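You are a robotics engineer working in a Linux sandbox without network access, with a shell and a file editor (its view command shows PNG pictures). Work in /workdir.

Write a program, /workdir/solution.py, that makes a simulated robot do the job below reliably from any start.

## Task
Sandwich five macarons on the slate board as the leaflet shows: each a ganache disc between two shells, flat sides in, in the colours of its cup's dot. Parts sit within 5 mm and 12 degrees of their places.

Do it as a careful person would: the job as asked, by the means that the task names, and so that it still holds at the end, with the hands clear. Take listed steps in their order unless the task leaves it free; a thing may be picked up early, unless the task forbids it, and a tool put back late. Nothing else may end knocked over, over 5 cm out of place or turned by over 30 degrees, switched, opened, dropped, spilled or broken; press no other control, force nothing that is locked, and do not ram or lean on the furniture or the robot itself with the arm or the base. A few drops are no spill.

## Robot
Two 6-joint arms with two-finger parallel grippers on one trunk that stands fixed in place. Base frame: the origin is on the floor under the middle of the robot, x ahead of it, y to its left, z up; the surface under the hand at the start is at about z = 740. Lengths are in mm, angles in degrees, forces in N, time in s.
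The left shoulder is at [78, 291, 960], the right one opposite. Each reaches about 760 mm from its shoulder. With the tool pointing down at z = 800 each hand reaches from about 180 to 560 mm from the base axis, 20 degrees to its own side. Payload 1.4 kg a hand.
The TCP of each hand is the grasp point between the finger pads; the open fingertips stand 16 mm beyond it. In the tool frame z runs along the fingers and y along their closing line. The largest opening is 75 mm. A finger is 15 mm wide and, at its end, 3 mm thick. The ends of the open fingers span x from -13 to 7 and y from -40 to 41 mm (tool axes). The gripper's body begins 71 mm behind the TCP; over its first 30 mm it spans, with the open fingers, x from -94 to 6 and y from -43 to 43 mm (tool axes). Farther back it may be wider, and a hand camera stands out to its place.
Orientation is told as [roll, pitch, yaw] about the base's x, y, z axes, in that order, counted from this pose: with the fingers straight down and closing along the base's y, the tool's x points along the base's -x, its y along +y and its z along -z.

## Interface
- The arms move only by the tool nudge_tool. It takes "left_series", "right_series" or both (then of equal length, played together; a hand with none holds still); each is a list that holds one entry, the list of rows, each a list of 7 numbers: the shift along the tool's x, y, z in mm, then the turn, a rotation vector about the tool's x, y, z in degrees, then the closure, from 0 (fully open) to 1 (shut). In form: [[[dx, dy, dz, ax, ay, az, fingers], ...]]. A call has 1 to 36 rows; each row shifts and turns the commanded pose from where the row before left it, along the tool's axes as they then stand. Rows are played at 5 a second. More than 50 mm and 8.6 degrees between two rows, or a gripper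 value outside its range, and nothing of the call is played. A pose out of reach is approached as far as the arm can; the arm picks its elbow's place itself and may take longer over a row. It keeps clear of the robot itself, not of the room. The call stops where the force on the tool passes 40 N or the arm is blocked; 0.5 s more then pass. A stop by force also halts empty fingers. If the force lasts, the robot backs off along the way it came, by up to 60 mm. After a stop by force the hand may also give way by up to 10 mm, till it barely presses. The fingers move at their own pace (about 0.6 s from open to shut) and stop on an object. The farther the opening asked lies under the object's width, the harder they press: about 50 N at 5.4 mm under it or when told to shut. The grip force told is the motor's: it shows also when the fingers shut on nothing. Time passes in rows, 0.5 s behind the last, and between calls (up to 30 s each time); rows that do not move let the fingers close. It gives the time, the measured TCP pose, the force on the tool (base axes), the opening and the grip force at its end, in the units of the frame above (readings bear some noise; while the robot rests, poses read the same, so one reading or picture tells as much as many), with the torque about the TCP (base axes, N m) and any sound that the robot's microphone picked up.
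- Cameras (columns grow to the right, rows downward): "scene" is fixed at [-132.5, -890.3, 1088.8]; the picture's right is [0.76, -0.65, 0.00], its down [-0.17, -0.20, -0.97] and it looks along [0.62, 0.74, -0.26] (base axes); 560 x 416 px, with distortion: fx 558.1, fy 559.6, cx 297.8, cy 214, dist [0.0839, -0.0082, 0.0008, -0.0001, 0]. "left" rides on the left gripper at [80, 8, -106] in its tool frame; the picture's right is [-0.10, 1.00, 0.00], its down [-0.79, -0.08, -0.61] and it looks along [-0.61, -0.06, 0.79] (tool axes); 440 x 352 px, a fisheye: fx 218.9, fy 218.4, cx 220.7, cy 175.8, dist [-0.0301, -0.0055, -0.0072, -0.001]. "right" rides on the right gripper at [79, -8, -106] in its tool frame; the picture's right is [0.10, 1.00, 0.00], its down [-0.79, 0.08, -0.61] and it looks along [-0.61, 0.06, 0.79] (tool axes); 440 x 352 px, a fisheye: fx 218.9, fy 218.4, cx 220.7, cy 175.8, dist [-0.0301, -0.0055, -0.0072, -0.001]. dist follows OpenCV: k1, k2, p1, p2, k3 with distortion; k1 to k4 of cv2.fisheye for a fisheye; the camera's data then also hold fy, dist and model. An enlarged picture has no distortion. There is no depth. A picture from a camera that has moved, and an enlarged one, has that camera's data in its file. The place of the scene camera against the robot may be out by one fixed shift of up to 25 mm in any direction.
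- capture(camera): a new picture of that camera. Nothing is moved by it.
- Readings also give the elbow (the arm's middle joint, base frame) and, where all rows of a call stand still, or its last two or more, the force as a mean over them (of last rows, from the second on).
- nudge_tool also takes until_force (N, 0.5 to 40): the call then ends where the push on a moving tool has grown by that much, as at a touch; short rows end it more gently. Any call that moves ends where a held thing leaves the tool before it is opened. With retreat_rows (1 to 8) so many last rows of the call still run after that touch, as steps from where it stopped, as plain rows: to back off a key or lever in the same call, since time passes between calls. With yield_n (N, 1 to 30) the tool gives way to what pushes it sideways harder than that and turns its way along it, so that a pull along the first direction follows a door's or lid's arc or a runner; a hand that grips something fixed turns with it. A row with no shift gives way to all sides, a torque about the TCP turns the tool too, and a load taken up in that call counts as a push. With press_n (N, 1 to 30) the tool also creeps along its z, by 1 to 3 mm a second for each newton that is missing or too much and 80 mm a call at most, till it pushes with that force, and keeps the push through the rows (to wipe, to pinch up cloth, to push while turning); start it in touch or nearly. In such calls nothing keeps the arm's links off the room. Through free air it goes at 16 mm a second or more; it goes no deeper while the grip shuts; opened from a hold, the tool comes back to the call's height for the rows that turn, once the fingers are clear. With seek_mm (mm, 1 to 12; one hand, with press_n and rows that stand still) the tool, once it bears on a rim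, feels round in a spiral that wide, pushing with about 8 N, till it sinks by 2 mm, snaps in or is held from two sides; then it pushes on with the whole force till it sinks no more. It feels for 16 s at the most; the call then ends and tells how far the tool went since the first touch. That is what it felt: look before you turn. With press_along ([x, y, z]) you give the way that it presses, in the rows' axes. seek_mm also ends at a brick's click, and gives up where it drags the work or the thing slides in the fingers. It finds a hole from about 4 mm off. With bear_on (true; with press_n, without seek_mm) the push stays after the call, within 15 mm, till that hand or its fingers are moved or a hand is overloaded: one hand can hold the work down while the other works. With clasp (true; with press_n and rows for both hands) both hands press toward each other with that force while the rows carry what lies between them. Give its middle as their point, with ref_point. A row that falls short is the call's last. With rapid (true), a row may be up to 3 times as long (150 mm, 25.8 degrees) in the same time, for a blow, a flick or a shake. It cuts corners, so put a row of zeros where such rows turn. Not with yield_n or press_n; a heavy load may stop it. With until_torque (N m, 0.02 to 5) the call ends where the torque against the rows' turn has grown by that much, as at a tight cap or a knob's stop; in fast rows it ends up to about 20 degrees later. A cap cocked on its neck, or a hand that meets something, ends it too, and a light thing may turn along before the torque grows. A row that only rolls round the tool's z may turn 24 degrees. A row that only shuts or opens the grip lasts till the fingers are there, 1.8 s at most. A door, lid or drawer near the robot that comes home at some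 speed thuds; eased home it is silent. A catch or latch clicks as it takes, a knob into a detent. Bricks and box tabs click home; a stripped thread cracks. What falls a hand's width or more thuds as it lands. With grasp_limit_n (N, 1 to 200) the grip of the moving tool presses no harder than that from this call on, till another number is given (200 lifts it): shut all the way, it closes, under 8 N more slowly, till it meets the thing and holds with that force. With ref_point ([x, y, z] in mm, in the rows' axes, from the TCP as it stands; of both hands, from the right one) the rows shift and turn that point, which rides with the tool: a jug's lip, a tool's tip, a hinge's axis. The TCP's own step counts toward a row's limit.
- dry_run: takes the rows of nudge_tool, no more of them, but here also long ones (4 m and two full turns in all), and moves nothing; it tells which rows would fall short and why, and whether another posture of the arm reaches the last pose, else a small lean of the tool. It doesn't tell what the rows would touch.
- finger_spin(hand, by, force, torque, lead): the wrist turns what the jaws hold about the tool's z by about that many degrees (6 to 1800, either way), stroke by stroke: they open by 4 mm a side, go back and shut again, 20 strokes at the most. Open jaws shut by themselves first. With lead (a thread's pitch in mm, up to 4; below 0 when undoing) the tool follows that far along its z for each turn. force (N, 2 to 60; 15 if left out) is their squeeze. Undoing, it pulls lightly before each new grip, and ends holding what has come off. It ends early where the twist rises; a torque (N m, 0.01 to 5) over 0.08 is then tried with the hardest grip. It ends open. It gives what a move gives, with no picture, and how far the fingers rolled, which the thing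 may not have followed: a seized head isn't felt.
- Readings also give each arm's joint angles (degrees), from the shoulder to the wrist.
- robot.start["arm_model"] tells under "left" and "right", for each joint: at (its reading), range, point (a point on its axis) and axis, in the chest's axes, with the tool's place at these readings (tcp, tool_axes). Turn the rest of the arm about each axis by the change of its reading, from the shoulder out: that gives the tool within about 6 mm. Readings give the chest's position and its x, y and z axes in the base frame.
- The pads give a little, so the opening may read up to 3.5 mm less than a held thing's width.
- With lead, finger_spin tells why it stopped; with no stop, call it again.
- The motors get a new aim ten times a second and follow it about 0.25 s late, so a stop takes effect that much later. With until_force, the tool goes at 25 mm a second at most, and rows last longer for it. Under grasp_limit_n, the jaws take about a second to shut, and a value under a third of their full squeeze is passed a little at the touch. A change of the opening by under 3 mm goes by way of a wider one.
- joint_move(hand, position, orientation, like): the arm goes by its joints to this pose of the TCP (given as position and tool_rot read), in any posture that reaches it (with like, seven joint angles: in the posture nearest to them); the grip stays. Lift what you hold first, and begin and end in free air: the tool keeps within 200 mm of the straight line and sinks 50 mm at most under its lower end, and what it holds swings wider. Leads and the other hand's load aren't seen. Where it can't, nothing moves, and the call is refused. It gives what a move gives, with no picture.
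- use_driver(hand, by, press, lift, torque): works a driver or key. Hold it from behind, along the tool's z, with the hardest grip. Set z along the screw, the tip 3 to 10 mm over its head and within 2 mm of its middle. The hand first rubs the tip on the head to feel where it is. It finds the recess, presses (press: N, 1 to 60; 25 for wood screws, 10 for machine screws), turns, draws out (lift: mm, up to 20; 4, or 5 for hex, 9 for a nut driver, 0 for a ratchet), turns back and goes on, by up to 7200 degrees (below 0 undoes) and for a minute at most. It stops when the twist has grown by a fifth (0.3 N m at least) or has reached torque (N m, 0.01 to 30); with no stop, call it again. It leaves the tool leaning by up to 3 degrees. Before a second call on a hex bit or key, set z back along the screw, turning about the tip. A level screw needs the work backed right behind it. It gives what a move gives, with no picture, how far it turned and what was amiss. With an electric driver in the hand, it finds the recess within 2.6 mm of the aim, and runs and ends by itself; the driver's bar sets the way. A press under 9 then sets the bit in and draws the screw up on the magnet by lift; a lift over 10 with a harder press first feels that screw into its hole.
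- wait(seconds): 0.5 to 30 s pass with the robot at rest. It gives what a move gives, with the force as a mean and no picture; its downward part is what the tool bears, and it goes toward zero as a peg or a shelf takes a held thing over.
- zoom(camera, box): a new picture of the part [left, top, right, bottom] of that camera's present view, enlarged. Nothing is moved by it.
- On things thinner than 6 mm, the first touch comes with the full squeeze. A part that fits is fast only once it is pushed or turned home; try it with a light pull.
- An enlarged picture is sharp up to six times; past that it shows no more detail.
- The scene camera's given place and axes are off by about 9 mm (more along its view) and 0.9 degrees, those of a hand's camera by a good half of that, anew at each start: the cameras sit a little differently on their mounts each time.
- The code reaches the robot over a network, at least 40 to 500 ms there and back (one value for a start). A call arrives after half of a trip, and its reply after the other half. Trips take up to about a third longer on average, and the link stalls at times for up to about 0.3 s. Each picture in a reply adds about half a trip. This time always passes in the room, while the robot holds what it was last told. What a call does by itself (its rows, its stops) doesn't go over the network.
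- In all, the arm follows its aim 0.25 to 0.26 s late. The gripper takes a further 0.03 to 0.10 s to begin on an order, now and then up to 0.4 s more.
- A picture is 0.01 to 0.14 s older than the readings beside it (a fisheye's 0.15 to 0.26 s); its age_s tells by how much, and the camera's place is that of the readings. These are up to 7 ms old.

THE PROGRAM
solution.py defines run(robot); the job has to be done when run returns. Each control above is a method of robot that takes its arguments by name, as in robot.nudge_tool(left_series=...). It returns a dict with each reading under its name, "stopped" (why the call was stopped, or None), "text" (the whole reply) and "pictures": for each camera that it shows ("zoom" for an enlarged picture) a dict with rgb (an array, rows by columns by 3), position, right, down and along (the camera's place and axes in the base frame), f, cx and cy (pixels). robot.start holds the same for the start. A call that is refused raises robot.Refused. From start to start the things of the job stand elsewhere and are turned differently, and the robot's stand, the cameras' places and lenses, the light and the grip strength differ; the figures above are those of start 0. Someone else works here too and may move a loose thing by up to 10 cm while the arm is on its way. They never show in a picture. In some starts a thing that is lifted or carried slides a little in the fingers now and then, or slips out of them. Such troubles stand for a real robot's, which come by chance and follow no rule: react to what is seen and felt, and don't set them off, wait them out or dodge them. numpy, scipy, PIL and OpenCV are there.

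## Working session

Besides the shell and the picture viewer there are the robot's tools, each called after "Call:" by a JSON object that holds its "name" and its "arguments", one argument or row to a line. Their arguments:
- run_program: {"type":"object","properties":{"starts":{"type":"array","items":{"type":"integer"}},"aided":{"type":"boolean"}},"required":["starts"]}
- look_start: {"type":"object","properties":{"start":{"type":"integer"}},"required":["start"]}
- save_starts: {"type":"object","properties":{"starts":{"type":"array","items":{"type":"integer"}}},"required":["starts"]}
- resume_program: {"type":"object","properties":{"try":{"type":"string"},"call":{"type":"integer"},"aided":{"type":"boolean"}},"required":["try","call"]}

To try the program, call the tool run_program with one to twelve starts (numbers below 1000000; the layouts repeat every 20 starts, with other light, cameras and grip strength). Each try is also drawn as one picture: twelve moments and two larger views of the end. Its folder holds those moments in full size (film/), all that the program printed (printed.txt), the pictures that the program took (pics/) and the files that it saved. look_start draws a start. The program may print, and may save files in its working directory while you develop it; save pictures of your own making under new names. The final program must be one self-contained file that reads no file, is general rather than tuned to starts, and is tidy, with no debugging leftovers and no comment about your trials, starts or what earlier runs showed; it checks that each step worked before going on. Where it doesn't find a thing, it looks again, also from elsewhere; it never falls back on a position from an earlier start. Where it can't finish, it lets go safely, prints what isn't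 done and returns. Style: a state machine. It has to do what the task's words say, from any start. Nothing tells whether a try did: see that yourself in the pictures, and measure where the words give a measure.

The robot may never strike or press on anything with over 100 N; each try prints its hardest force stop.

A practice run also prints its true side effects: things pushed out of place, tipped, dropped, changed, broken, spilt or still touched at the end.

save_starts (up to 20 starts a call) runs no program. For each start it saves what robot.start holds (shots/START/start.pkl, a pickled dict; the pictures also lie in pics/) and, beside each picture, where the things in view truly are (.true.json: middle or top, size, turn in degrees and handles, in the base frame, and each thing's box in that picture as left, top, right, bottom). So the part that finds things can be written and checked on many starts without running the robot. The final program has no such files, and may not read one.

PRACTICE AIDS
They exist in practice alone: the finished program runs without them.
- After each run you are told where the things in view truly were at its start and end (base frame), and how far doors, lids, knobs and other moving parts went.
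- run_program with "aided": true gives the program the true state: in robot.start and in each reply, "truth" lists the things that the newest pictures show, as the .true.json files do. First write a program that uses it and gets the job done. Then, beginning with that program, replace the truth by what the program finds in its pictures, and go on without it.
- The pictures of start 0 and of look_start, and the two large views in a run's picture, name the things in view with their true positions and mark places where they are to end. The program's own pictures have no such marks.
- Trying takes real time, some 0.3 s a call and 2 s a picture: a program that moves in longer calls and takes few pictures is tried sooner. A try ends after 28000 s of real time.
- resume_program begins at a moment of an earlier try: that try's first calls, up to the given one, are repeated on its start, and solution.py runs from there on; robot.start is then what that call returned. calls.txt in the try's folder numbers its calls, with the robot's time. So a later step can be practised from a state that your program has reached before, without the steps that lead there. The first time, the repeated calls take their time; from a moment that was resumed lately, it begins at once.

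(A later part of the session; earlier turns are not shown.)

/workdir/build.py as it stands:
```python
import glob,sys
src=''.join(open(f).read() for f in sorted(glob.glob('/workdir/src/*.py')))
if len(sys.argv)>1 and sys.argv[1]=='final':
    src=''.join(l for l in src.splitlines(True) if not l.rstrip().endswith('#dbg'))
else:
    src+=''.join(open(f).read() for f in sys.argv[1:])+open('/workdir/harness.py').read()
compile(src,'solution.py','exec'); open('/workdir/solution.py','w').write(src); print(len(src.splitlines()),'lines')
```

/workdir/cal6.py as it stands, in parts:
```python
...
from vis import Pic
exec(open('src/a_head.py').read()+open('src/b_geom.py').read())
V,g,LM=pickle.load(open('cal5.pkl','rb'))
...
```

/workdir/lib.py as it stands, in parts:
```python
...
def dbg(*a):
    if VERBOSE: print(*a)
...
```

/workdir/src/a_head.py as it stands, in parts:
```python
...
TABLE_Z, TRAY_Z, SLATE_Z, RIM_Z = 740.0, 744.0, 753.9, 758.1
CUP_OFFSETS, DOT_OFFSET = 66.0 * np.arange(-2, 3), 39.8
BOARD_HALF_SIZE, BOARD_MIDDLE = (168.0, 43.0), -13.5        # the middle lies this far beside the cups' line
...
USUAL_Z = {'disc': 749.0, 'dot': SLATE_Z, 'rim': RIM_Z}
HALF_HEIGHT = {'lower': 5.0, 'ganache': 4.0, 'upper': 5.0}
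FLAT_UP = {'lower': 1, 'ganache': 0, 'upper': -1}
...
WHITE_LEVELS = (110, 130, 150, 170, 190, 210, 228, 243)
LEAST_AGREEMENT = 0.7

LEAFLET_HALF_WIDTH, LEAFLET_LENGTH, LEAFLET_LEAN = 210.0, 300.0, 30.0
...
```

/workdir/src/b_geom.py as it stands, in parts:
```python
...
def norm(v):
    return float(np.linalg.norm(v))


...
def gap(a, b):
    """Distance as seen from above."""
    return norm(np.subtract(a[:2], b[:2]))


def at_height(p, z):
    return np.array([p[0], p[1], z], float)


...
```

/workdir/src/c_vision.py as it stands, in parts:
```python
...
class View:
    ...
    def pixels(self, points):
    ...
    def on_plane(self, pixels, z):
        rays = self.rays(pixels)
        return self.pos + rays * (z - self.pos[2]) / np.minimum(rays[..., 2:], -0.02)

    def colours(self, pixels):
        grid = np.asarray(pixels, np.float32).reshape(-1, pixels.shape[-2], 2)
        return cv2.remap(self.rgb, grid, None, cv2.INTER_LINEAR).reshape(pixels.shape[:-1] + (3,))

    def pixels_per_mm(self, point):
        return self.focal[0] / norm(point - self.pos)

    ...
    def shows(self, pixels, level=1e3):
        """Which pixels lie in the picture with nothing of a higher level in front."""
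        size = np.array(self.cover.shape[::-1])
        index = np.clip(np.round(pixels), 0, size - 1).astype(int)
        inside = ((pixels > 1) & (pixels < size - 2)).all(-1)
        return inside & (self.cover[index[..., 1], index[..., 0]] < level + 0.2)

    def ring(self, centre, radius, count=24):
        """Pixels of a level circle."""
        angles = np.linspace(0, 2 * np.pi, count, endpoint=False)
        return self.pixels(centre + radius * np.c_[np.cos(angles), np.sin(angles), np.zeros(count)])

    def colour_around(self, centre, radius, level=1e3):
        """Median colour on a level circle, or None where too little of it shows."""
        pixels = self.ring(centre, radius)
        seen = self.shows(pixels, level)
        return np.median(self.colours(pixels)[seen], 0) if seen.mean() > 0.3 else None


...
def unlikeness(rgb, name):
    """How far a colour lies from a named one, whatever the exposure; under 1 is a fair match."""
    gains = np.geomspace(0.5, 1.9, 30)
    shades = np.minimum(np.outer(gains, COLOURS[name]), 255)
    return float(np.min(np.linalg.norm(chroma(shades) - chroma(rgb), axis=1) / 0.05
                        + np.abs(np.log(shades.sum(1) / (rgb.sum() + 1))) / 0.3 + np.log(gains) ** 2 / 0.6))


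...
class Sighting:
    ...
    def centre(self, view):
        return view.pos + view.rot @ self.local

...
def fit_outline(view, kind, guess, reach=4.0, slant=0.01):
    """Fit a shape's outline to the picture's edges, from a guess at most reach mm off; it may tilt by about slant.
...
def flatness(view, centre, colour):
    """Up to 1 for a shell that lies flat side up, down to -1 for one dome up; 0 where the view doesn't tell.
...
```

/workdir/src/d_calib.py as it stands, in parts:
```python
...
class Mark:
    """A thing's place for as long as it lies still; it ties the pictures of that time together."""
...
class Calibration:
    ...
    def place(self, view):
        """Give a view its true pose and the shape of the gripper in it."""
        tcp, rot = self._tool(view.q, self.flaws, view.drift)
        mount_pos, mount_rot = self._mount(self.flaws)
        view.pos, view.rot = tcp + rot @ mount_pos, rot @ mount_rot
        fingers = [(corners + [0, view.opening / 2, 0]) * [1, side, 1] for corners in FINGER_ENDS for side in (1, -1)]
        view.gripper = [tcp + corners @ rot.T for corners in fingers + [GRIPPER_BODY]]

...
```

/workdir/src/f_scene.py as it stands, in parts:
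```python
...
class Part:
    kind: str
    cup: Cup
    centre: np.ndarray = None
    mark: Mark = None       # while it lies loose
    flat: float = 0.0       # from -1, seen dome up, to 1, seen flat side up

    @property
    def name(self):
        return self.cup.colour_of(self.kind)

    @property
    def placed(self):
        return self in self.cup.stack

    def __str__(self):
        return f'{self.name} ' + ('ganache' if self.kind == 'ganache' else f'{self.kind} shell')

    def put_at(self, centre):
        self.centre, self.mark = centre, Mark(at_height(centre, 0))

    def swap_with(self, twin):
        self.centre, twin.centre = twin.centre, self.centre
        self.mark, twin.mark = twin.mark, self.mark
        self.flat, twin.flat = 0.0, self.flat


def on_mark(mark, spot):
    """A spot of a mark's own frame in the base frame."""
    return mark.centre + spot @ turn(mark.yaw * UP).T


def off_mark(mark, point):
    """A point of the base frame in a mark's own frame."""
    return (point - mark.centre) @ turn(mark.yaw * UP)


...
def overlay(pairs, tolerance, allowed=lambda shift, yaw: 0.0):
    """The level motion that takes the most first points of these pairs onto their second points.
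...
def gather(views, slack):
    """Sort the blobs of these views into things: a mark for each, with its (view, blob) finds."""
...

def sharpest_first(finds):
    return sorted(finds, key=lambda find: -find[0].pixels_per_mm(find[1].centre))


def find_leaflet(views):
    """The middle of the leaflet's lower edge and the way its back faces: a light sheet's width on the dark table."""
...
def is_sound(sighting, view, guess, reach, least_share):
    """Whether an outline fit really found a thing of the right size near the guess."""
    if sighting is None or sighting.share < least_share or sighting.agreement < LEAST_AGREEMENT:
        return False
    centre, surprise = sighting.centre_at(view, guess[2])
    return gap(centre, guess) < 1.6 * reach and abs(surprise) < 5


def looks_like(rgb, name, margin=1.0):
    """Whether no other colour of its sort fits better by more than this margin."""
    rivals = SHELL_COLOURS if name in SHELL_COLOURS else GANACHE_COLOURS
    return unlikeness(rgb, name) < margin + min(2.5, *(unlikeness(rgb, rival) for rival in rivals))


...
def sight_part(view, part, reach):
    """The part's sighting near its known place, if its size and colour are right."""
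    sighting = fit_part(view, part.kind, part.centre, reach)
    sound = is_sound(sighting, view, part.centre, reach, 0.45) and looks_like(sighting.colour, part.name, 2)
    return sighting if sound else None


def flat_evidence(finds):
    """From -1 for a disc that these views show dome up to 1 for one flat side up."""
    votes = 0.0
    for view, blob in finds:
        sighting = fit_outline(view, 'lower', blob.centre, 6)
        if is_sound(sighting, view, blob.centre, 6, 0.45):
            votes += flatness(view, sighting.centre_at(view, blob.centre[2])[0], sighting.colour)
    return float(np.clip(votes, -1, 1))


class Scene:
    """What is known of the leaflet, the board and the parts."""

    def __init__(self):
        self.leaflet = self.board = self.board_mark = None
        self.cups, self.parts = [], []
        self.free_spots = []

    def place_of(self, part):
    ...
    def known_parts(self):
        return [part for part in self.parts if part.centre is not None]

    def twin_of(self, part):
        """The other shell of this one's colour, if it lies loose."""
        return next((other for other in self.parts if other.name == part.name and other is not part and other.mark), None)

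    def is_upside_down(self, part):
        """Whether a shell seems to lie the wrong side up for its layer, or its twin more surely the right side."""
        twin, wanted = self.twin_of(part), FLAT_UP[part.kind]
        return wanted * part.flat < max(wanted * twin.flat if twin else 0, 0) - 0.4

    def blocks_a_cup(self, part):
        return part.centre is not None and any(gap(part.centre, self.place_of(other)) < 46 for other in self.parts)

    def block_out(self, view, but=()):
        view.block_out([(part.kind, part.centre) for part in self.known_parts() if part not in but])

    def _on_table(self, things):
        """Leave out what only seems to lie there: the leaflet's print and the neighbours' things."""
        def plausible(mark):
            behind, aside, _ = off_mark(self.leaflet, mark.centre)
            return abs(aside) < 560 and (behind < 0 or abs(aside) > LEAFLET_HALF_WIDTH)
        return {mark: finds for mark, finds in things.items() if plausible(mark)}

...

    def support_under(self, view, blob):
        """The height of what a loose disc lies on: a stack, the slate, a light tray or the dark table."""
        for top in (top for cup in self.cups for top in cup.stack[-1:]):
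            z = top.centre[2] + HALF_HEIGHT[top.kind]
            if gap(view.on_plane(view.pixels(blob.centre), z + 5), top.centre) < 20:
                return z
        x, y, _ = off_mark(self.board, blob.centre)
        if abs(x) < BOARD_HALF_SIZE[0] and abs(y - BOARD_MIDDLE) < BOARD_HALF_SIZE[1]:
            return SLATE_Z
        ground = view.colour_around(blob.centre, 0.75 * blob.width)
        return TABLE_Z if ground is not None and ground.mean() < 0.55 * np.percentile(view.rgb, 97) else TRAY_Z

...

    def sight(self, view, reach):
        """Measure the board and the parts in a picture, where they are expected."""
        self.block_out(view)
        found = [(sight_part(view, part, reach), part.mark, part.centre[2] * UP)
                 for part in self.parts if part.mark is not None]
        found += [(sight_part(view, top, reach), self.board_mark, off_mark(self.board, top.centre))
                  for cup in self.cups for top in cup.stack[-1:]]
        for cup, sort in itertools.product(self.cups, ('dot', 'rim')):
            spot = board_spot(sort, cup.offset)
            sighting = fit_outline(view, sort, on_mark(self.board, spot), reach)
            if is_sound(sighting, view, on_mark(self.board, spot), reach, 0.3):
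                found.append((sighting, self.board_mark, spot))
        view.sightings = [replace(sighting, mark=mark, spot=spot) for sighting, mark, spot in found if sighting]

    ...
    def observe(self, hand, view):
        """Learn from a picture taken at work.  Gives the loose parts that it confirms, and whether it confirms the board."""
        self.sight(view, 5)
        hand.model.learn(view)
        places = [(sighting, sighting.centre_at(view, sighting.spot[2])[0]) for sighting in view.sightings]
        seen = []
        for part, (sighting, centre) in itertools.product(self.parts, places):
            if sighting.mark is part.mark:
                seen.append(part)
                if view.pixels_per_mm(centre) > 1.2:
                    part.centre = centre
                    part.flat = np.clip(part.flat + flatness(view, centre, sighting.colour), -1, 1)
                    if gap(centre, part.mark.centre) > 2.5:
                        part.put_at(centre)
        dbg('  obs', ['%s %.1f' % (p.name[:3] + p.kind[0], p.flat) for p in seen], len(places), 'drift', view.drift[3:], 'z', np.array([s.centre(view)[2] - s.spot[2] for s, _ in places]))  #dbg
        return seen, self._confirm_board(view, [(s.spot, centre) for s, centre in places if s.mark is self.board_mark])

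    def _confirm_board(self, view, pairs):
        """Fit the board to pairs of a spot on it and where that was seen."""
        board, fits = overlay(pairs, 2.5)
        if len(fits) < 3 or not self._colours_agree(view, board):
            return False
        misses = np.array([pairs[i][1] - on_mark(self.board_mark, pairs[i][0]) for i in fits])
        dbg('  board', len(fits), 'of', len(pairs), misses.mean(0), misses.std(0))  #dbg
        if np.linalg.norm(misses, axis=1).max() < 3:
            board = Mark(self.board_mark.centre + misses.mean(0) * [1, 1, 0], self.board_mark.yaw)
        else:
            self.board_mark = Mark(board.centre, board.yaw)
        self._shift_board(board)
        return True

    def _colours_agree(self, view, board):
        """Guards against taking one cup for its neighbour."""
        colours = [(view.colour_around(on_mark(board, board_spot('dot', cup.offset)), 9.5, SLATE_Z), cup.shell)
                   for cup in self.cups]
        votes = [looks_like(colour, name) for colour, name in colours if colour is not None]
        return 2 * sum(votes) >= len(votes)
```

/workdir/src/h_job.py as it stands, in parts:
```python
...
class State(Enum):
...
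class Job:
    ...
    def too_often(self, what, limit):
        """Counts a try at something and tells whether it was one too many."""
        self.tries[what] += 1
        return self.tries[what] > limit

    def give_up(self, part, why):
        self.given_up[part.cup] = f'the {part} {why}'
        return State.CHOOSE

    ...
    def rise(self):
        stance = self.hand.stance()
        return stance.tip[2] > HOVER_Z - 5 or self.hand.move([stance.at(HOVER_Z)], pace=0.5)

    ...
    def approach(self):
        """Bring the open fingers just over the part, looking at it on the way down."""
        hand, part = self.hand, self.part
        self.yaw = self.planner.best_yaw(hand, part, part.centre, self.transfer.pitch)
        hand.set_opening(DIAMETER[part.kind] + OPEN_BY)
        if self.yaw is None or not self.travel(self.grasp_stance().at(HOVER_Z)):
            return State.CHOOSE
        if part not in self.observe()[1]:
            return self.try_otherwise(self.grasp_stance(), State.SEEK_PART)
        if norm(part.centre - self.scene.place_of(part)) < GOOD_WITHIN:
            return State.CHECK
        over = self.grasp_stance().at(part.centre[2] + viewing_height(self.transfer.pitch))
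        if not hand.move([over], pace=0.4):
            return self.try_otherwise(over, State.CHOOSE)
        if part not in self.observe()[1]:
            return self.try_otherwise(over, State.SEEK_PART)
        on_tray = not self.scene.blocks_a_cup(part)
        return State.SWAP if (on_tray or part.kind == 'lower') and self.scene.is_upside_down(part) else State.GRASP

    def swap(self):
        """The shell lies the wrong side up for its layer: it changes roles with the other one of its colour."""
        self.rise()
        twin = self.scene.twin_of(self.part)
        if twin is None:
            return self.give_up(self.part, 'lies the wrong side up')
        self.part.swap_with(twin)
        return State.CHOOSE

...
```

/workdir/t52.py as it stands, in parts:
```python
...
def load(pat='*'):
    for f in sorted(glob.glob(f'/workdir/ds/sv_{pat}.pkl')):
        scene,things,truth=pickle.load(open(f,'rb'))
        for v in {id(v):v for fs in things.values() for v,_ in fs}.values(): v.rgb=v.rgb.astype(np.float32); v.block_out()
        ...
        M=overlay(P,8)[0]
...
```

```bash
cd /workdir && cp -r src old/src_$(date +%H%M) && python3 - <<'E'
import re
p='src/f_scene.py'; s=open(p).read()
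old=s[s.index("    def support_under(self, view, blob):"):s.index("    def sight(self, view, reach):")]
new='''    def support_under(self, disc, part):
        """The height of what a loose disc lies on: another part, the slate, a light tray or the dark table."""
        for other in sorted(self.known_parts(), key=lambda other: -other.centre[2]):
            z = other.centre[2] + HALF_HEIGHT[other.kind]
            if other is not part and gap(disc.centre_at(z + 5), other.centre) < 20:
                return z
        x, y, _ = off_mark(self.board, disc.centre_at(SLATE_Z + 5))
        if abs(x) < BOARD_HALF_SIZE[0] and abs(y - BOARD_MIDDLE) < BOARD_HALF_SIZE[1]:
            return SLATE_Z
        return TABLE_Z if disc.on_dark else TRAY_Z

    def find_parts(self, things, wanted):
        """Tell which of these things the wanted parts are; gives those that were found."""
        discs = [Disc(mark, finds) for mark, finds in self._on_table(things).items() if finds[0][1].sort == 'disc']
        parts = wanted + [part for part in self.known_parts() if part not in wanted]
        costs = np.reshape([disc.doubt(part, part in wanted) for part in parts for disc in discs], (len(parts), -1))
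        if discs and not self.known_parts():
            costs = costs + self._straying(parts, discs, costs)
        found = []
        for row, column in zip(*linear_sum_assignment(np.minimum(costs, MOST_DOUBT))):
            part, disc = parts[row], discs[column]
            if part in wanted: dbg('  find', part, disc.centre_at(749), '%.2f %.2f' % (costs[row, column], disc.flat))  #dbg
            if part in wanted and costs[row, column] < MOST_DOUBT:
                support = TRAY_Z if part.centre is None else self.support_under(disc, part)
                part.put_at(disc.centre_at(support + HALF_HEIGHT[part.kind]))
                part.flat = disc.flat
                found.append(part)
        return found

    @staticmethod
    def _straying(parts, discs, costs):
        """Further doubt for each part and disc: the shells lie together on one tray, the ganache on another."""
        places = np.array([disc.centre_at(USUAL_Z['disc']) for disc in discs])
        likeliest, fillings = places[costs.argmin(1)], np.array([part.kind == 'ganache' for part in parts])
        middles = np.array([np.median(likeliest[fillings == filling], 0) for filling in fillings])
        return np.clip((np.linalg.norm(places - middles[:, None], axis=-1) - TRAY_REACH) / 60, 0, 2)

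    def find_strays(self, view, seen, wanted):
        """Look in a wide picture for this part, and for the others that aren't where they were."""
        view.block_out()
        strays = [part for part in self.known_parts() if part is wanted or part.mark and part not in seen
                  and view.pixels_per_mm(part.centre) > 0.7 and view.shows(view.ring(part.centre, 24)).all()]
        return wanted in self.find_parts(gather([copy(view)], 0.18), strays)

'''
s=s.replace(old,new)
old=s[s.index("def flat_evidence(finds):"):s.index("class Scene:")]
new='''class Disc:
    """What some pictures tell of a loose disc that has no name yet."""

    def __init__(self, mark, finds):
        finds = sorted(finds, key=lambda find: -find[0].pixels_per_mm(find[1].centre))
        self.view, blob = finds[0]
        self.pixel = self.view.pixels(at_height(mark.centre, USUAL_Z['disc']))
        self.colours = [blob.colour for _, blob in finds[:5]]
        ground = self.view.colour_around(blob.centre, 0.75 * blob.width)
        self.on_dark = ground is not None and ground.mean() < 0.55 * np.percentile(self.view.rgb, 97)
        self.flat = float(np.clip(sum(self._flatness(*find) for find in finds), -1, 1))

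    @staticmethod
    def _flatness(view, blob):
        sighting = fit_outline(view, 'lower', blob.centre, 6)
        if not is_sound(sighting, view, blob.centre, 6, 0.45):
            return 0.0
        return flatness(view, sighting.centre_at(view, blob.centre[2])[0], sighting.colour)

    def centre_at(self, z):
        return self.view.on_plane(self.pixel, z)

    def doubt(self, part, may_have_moved):
        """How much speaks against this being that part.  Glare pales some colours, so the best one counts most."""
        unlike = [unlikeness(colour, part.name) for colour in self.colours]
        way = 0 if part.centre is None else gap(self.centre_at(part.centre[2]), part.centre)
        if way > 20 and not may_have_moved:
            return MOST_DOUBT
        return ((np.mean(unlike) + min(unlike)) / 2 + max(-FLAT_UP[part.kind] * self.flat, 0) * may_have_moved
                + 1 / len(unlike) + min(way / 150, 1))


'''
s=s.replace(old,new)
s=s.replace('''def sharpest_first(finds):
    return sorted(finds, key=lambda find: -find[0].pixels_per_mm(find[1].centre))


''','')
s=s.replace('''        board, fits = overlay(pairs, 2.5)
        if len(fits) < 3 or not self._colours_agree(view, board):
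            return False
        misses = np.array([pairs[i][1] - on_mark(self.board_mark, pairs[i][0]) for i in fits])
        dbg('  board', len(fits), 'of', len(pairs), misses.mean(0), misses.std(0))  #dbg
        if np.linalg.norm(misses, axis=1).max() < 3:
            board = Mark(self.board_mark.centre + misses.mean(0) * [1, 1, 0], self.board_mark.yaw)
        else:
            self.board_mark = Mark(board.centre, board.yaw)
''','''        board, fits = overlay(pairs, 2.5)
        if len(fits) < 2 or not self._colours_agree(view, board):
            return False
        misses = np.array([pairs[i][1] - on_mark(self.board_mark, pairs[i][0]) for i in fits])
        dbg('  board', len(fits), 'of', len(pairs), misses.mean(0), misses.std(0))  #dbg
        if np.linalg.norm(misses, axis=1).max() < 3:
            board = Mark(self.board_mark.centre + misses.mean(0) * [1, 1, 0], self.board_mark.yaw)
        elif len(fits) > 2:
            self.board_mark = Mark(board.centre, board.yaw)
        else:
            return False
''')
open(p,'w').write(s)
p='src/a_head.py'; s=open(p).read()
s=s.replace("LEAST_AGREEMENT = 0.7\n","LEAST_AGREEMENT, MOST_DOUBT = 0.7, 5.0\n")
s=s.replace("CUP_OFFSETS, DOT_OFFSET =","TRAY_REACH = 150.0                                          # how far parts lie from their tray's middle\nCUP_OFFSETS, DOT_OFFSET =")
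open(p,'w').write(s)
E
cat > t58.py <<'E'
from t52 import *
for run,scene,things,truth in load():
    found=scene.find_parts(things,scene.parts)
    bad=[(str(p),None if p.centre is None else round(gap(p.centre,truth[p.kind,p.name]))) for p in scene.parts if p.centre is None or (p.kind,p.name) in truth and gap(p.centre,truth[p.kind,p.name])>8]
    if bad or len(found)<15: print(run,len(found),bad)
print('done')
E
timeout 550 python3 t58.py
```

```text
012_start13 15 [('brown upper shell', 9)]
015_start12 15 [('yellow lower shell', 66), ('yellow upper shell', 67)]
016_start16 15 [('chocolate ganache', 8), ('vanilla ganache', 8)]
016_start5 15 [('chocolate ganache', 9), ('vanilla ganache', 10)]
016_start7 15 [('yellow lower shell', 68), ('yellow upper shell', 67)]
017_start11 15 [('yellow lower shell', 75), ('yellow upper shell', 75)]
done
```

```bash
cd /workdir && python3 - <<'E'
p='src/f_scene.py'; s=open(p).read()
s=s.replace('''    flat: float = 0.0       # from -1, seen dome up, to 1, seen flat side up
''','''    flat: float = 0.0       # from -1, seen dome up, to 1, seen flat side up
    colour: np.ndarray = None       # as last seen from close by
''')
s=s.replace('''    def swap_with(self, twin):
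        self.centre, twin.centre = twin.centre, self.centre
        self.mark, twin.mark = twin.mark, self.mark
        self.flat, twin.flat = 0.0, self.flat
''','''    def swap_with(self, other):
        self.centre, other.centre = other.centre, self.centre
        self.mark, other.mark = other.mark, self.mark
        self.flat, other.flat = 0.0, self.flat
''')
s=s.replace("looks_like(sighting.colour, part.name, 2)","looks_like(sighting.colour, part.name, 2.6)")
s=s.replace('''    def is_upside_down(self, part):''','''    def look_alike(self, part):
        """Another loose part of this kind whose colour fits clearly better what was seen in this one's place."""
        best = min((other for other in self.parts if other.mark and other.kind == part.kind),
                   key=lambda other: unlikeness(part.colour, other.name) - 0.7 * (other is part))
        return None if best is part else best

    def is_upside_down(self, part):''')
s=s.replace('''                    part.centre = centre
                    part.flat = np.clip''','''                    part.centre, part.colour = centre, sighting.colour
                    part.flat = np.clip''')
s=s.replace("                part.flat = disc.flat\n","                part.flat, part.colour = disc.flat, disc.colours[0]\n")
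open(p,'w').write(s)
p='src/h_job.py'; s=open(p).read()
s=s.replace('''        on_tray = not self.scene.blocks_a_cup(part)
        return State.SWAP if (on_tray or part.kind == 'lower') and self.scene.is_upside_down(part) else State.GRASP
''','''        side_shows = part.kind == 'lower' or not self.scene.blocks_a_cup(part)
        mistaken = self.scene.look_alike(part) or side_shows and self.scene.is_upside_down(part)
        return State.SWAP if mistaken else State.GRASP
''')
s=s.replace('''        """The shell lies the wrong side up for its layer: it changes roles with the other one of its colour."""
        self.rise()
        twin = self.scene.twin_of(self.part)
        if twin is None:
            return self.give_up(self.part, 'lies the wrong side up')
        self.part.swap_with(twin)
''','''        """The thing has another part's colour, or the wrong side up for its layer: the two change roles."""
        self.rise()
        other = self.scene.look_alike(self.part) or self.scene.twin_of(self.part)
        if other is None or self.too_often(('swap', self.part), 4):
            return self.give_up(self.part, 'lies the wrong side up')
        self.part.swap_with(other)
''')
open(p,'w').write(s)
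E
python3 build.py; cat replay.py; cat t49.py; grep -n "tilt" src/*.py
```

```text
1882 lines
# replays a recorded run with the code that made it, and stores its views with what was known and true
from lib import *
import lib
class Replay:
    class Refused(Exception): pass
    def __init__(s,R): s.R=R; s.start=R[0][2]; s.n=0
    def __getattr__(s,name):
        def call(**kw):
            s.n+=1; assert s.R[s.n][0]==name,(s.n,name,s.R[s.n][0]); return s.R[s.n][2]
        return call
for run in sys.argv[1:]:
    R=records(run); rob=Replay(R); job=Job(rob); out=[]
    look=Hand.look
    def spy(h,close_up=False):
        v=look(h,close_up); sc=job.scene
        out.append(dict(n=rob.n,view=v,side=h.side,truth=R[rob.n][2].get('truth'),caller=[f.name for f in __import__('traceback').extract_stack()][-3],
            parts=[(p.kind,p.name,None if p.centre is None else p.centre.copy(),p.placed) for p in sc.parts],board=sc.board and (sc.board.centre,sc.board.yaw),
            target=job.transfer and sc.parts.index(job.part),grip=job.grip,pose=h.pose()))
        return v
    Hand.look=spy
    try: job.run()
    except Exception as e: print('diverged',repr(e))
    Hand.look=look
    for o in out:
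        v=o.pop('view'); o['v']=dict(v.__dict__,rgb=v.rgb.astype(np.uint8),sightings=[],cover=None)
    pickle.dump(out,open(f'ds/{run}.pkl','wb')); print(run,len(out),rob.n,len(R))
from lib import *
import re
from score import nums
np.set_printoptions(precision=1)
kind=sys.argv[1]; A=[]
for run in sys.argv[2:]:
    st=None; rest=None
    for l in open(f'runs/{run}/log.txt'):
        if l.startswith('=='):
            st=l.split()
            if st[1]=='SET_DOWN': steps=[]
            if st[1]=='CHOOSE': rest=None
        elif st[1]=='SET_DOWN' and l.startswith(' move') and 'until' in l: F=nums(l.split('F')[1])[:3]
        elif st[1]=='SET_DOWN' and l.startswith('   to'):
            n=nums(l)
            if n[2]<783 and not (steps and n[2]>steps[-1][2]+5): steps.append(np.r_[n[:3]+n[5:8],F[2]]); yaw=n[3]
        elif l.startswith('  rests') and 'array' in l and st[3]==kind: rest=nums(re.search(r'array\(\[(.*?)\]',l).group(1)); S=np.array(steps)
        elif l.startswith('  check') and 'array' in l and rest is not None and norm(rest)<9:
            t=nums(re.search(r'array\(\[(.*?)\]',l).group(1)); d=(t-rest)@turn(yaw*UP); A.append(np.r_[d[:2],S[-1,3],norm(t[:2]),norm(rest[:2])])
            if norm(d[:2])>1.5: print(run,st[2],'shift',d[:2],'rest',rest,'->',t,'tipz',S[:,2],'F',S[:,3])
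A=np.array(A); print(len(A),'shift sd',A[:,:2].std(0),'F',np.percentile(A[:,2],[10,50,90]),'final rms',np.sqrt((A[:,3]**2).mean()),'rest rms',np.sqrt((A[:,4]**2).mean()))
src/c_vision.py:187:    tilt: float = 0.0
src/c_vision.py:266:    """Fit a shape's outline to the picture's edges, from a guess at most reach mm off; it may tilt by about slant.
src/c_vision.py:269:    centre, tilt, level = np.array(guess, float), np.zeros(3), view.level(guess)
src/c_vision.py:280:        face, whole = (shapes[kind] @ turn(tilt).T for shapes in (FACES, SHAPES))
src/c_vision.py:301:        centre, tilt = centre + step[:3], tilt + [*step[3:], 0]
src/c_vision.py:310:    return Sighting((centre - view.pos) @ view.rot, weights, fitted.mean(), agreement, colour, norm(tilt))
src/f_scene.py:153:    """Fit a part's outline as level, unless it fits clearly better when tilted."""
src/f_scene.py:157:    tilted = fit_outline(view, kind, guess, reach, slant=6)
src/f_scene.py:158:    return tilted if tilted and tilted.agreement > level.agreement + 0.1 else level
```

```bash
cd /workdir && python3 - <<'E'
p='src/c_vision.py'; s=open(p).read()
s=s.replace("    tilt: float = 0.0\n","").replace("fitted.mean(), agreement, colour, norm(tilt))","fitted.mean(), agreement, colour)")
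open(p,'w').write(s)
E
python3 build.py
```

```text
1881 lines
```

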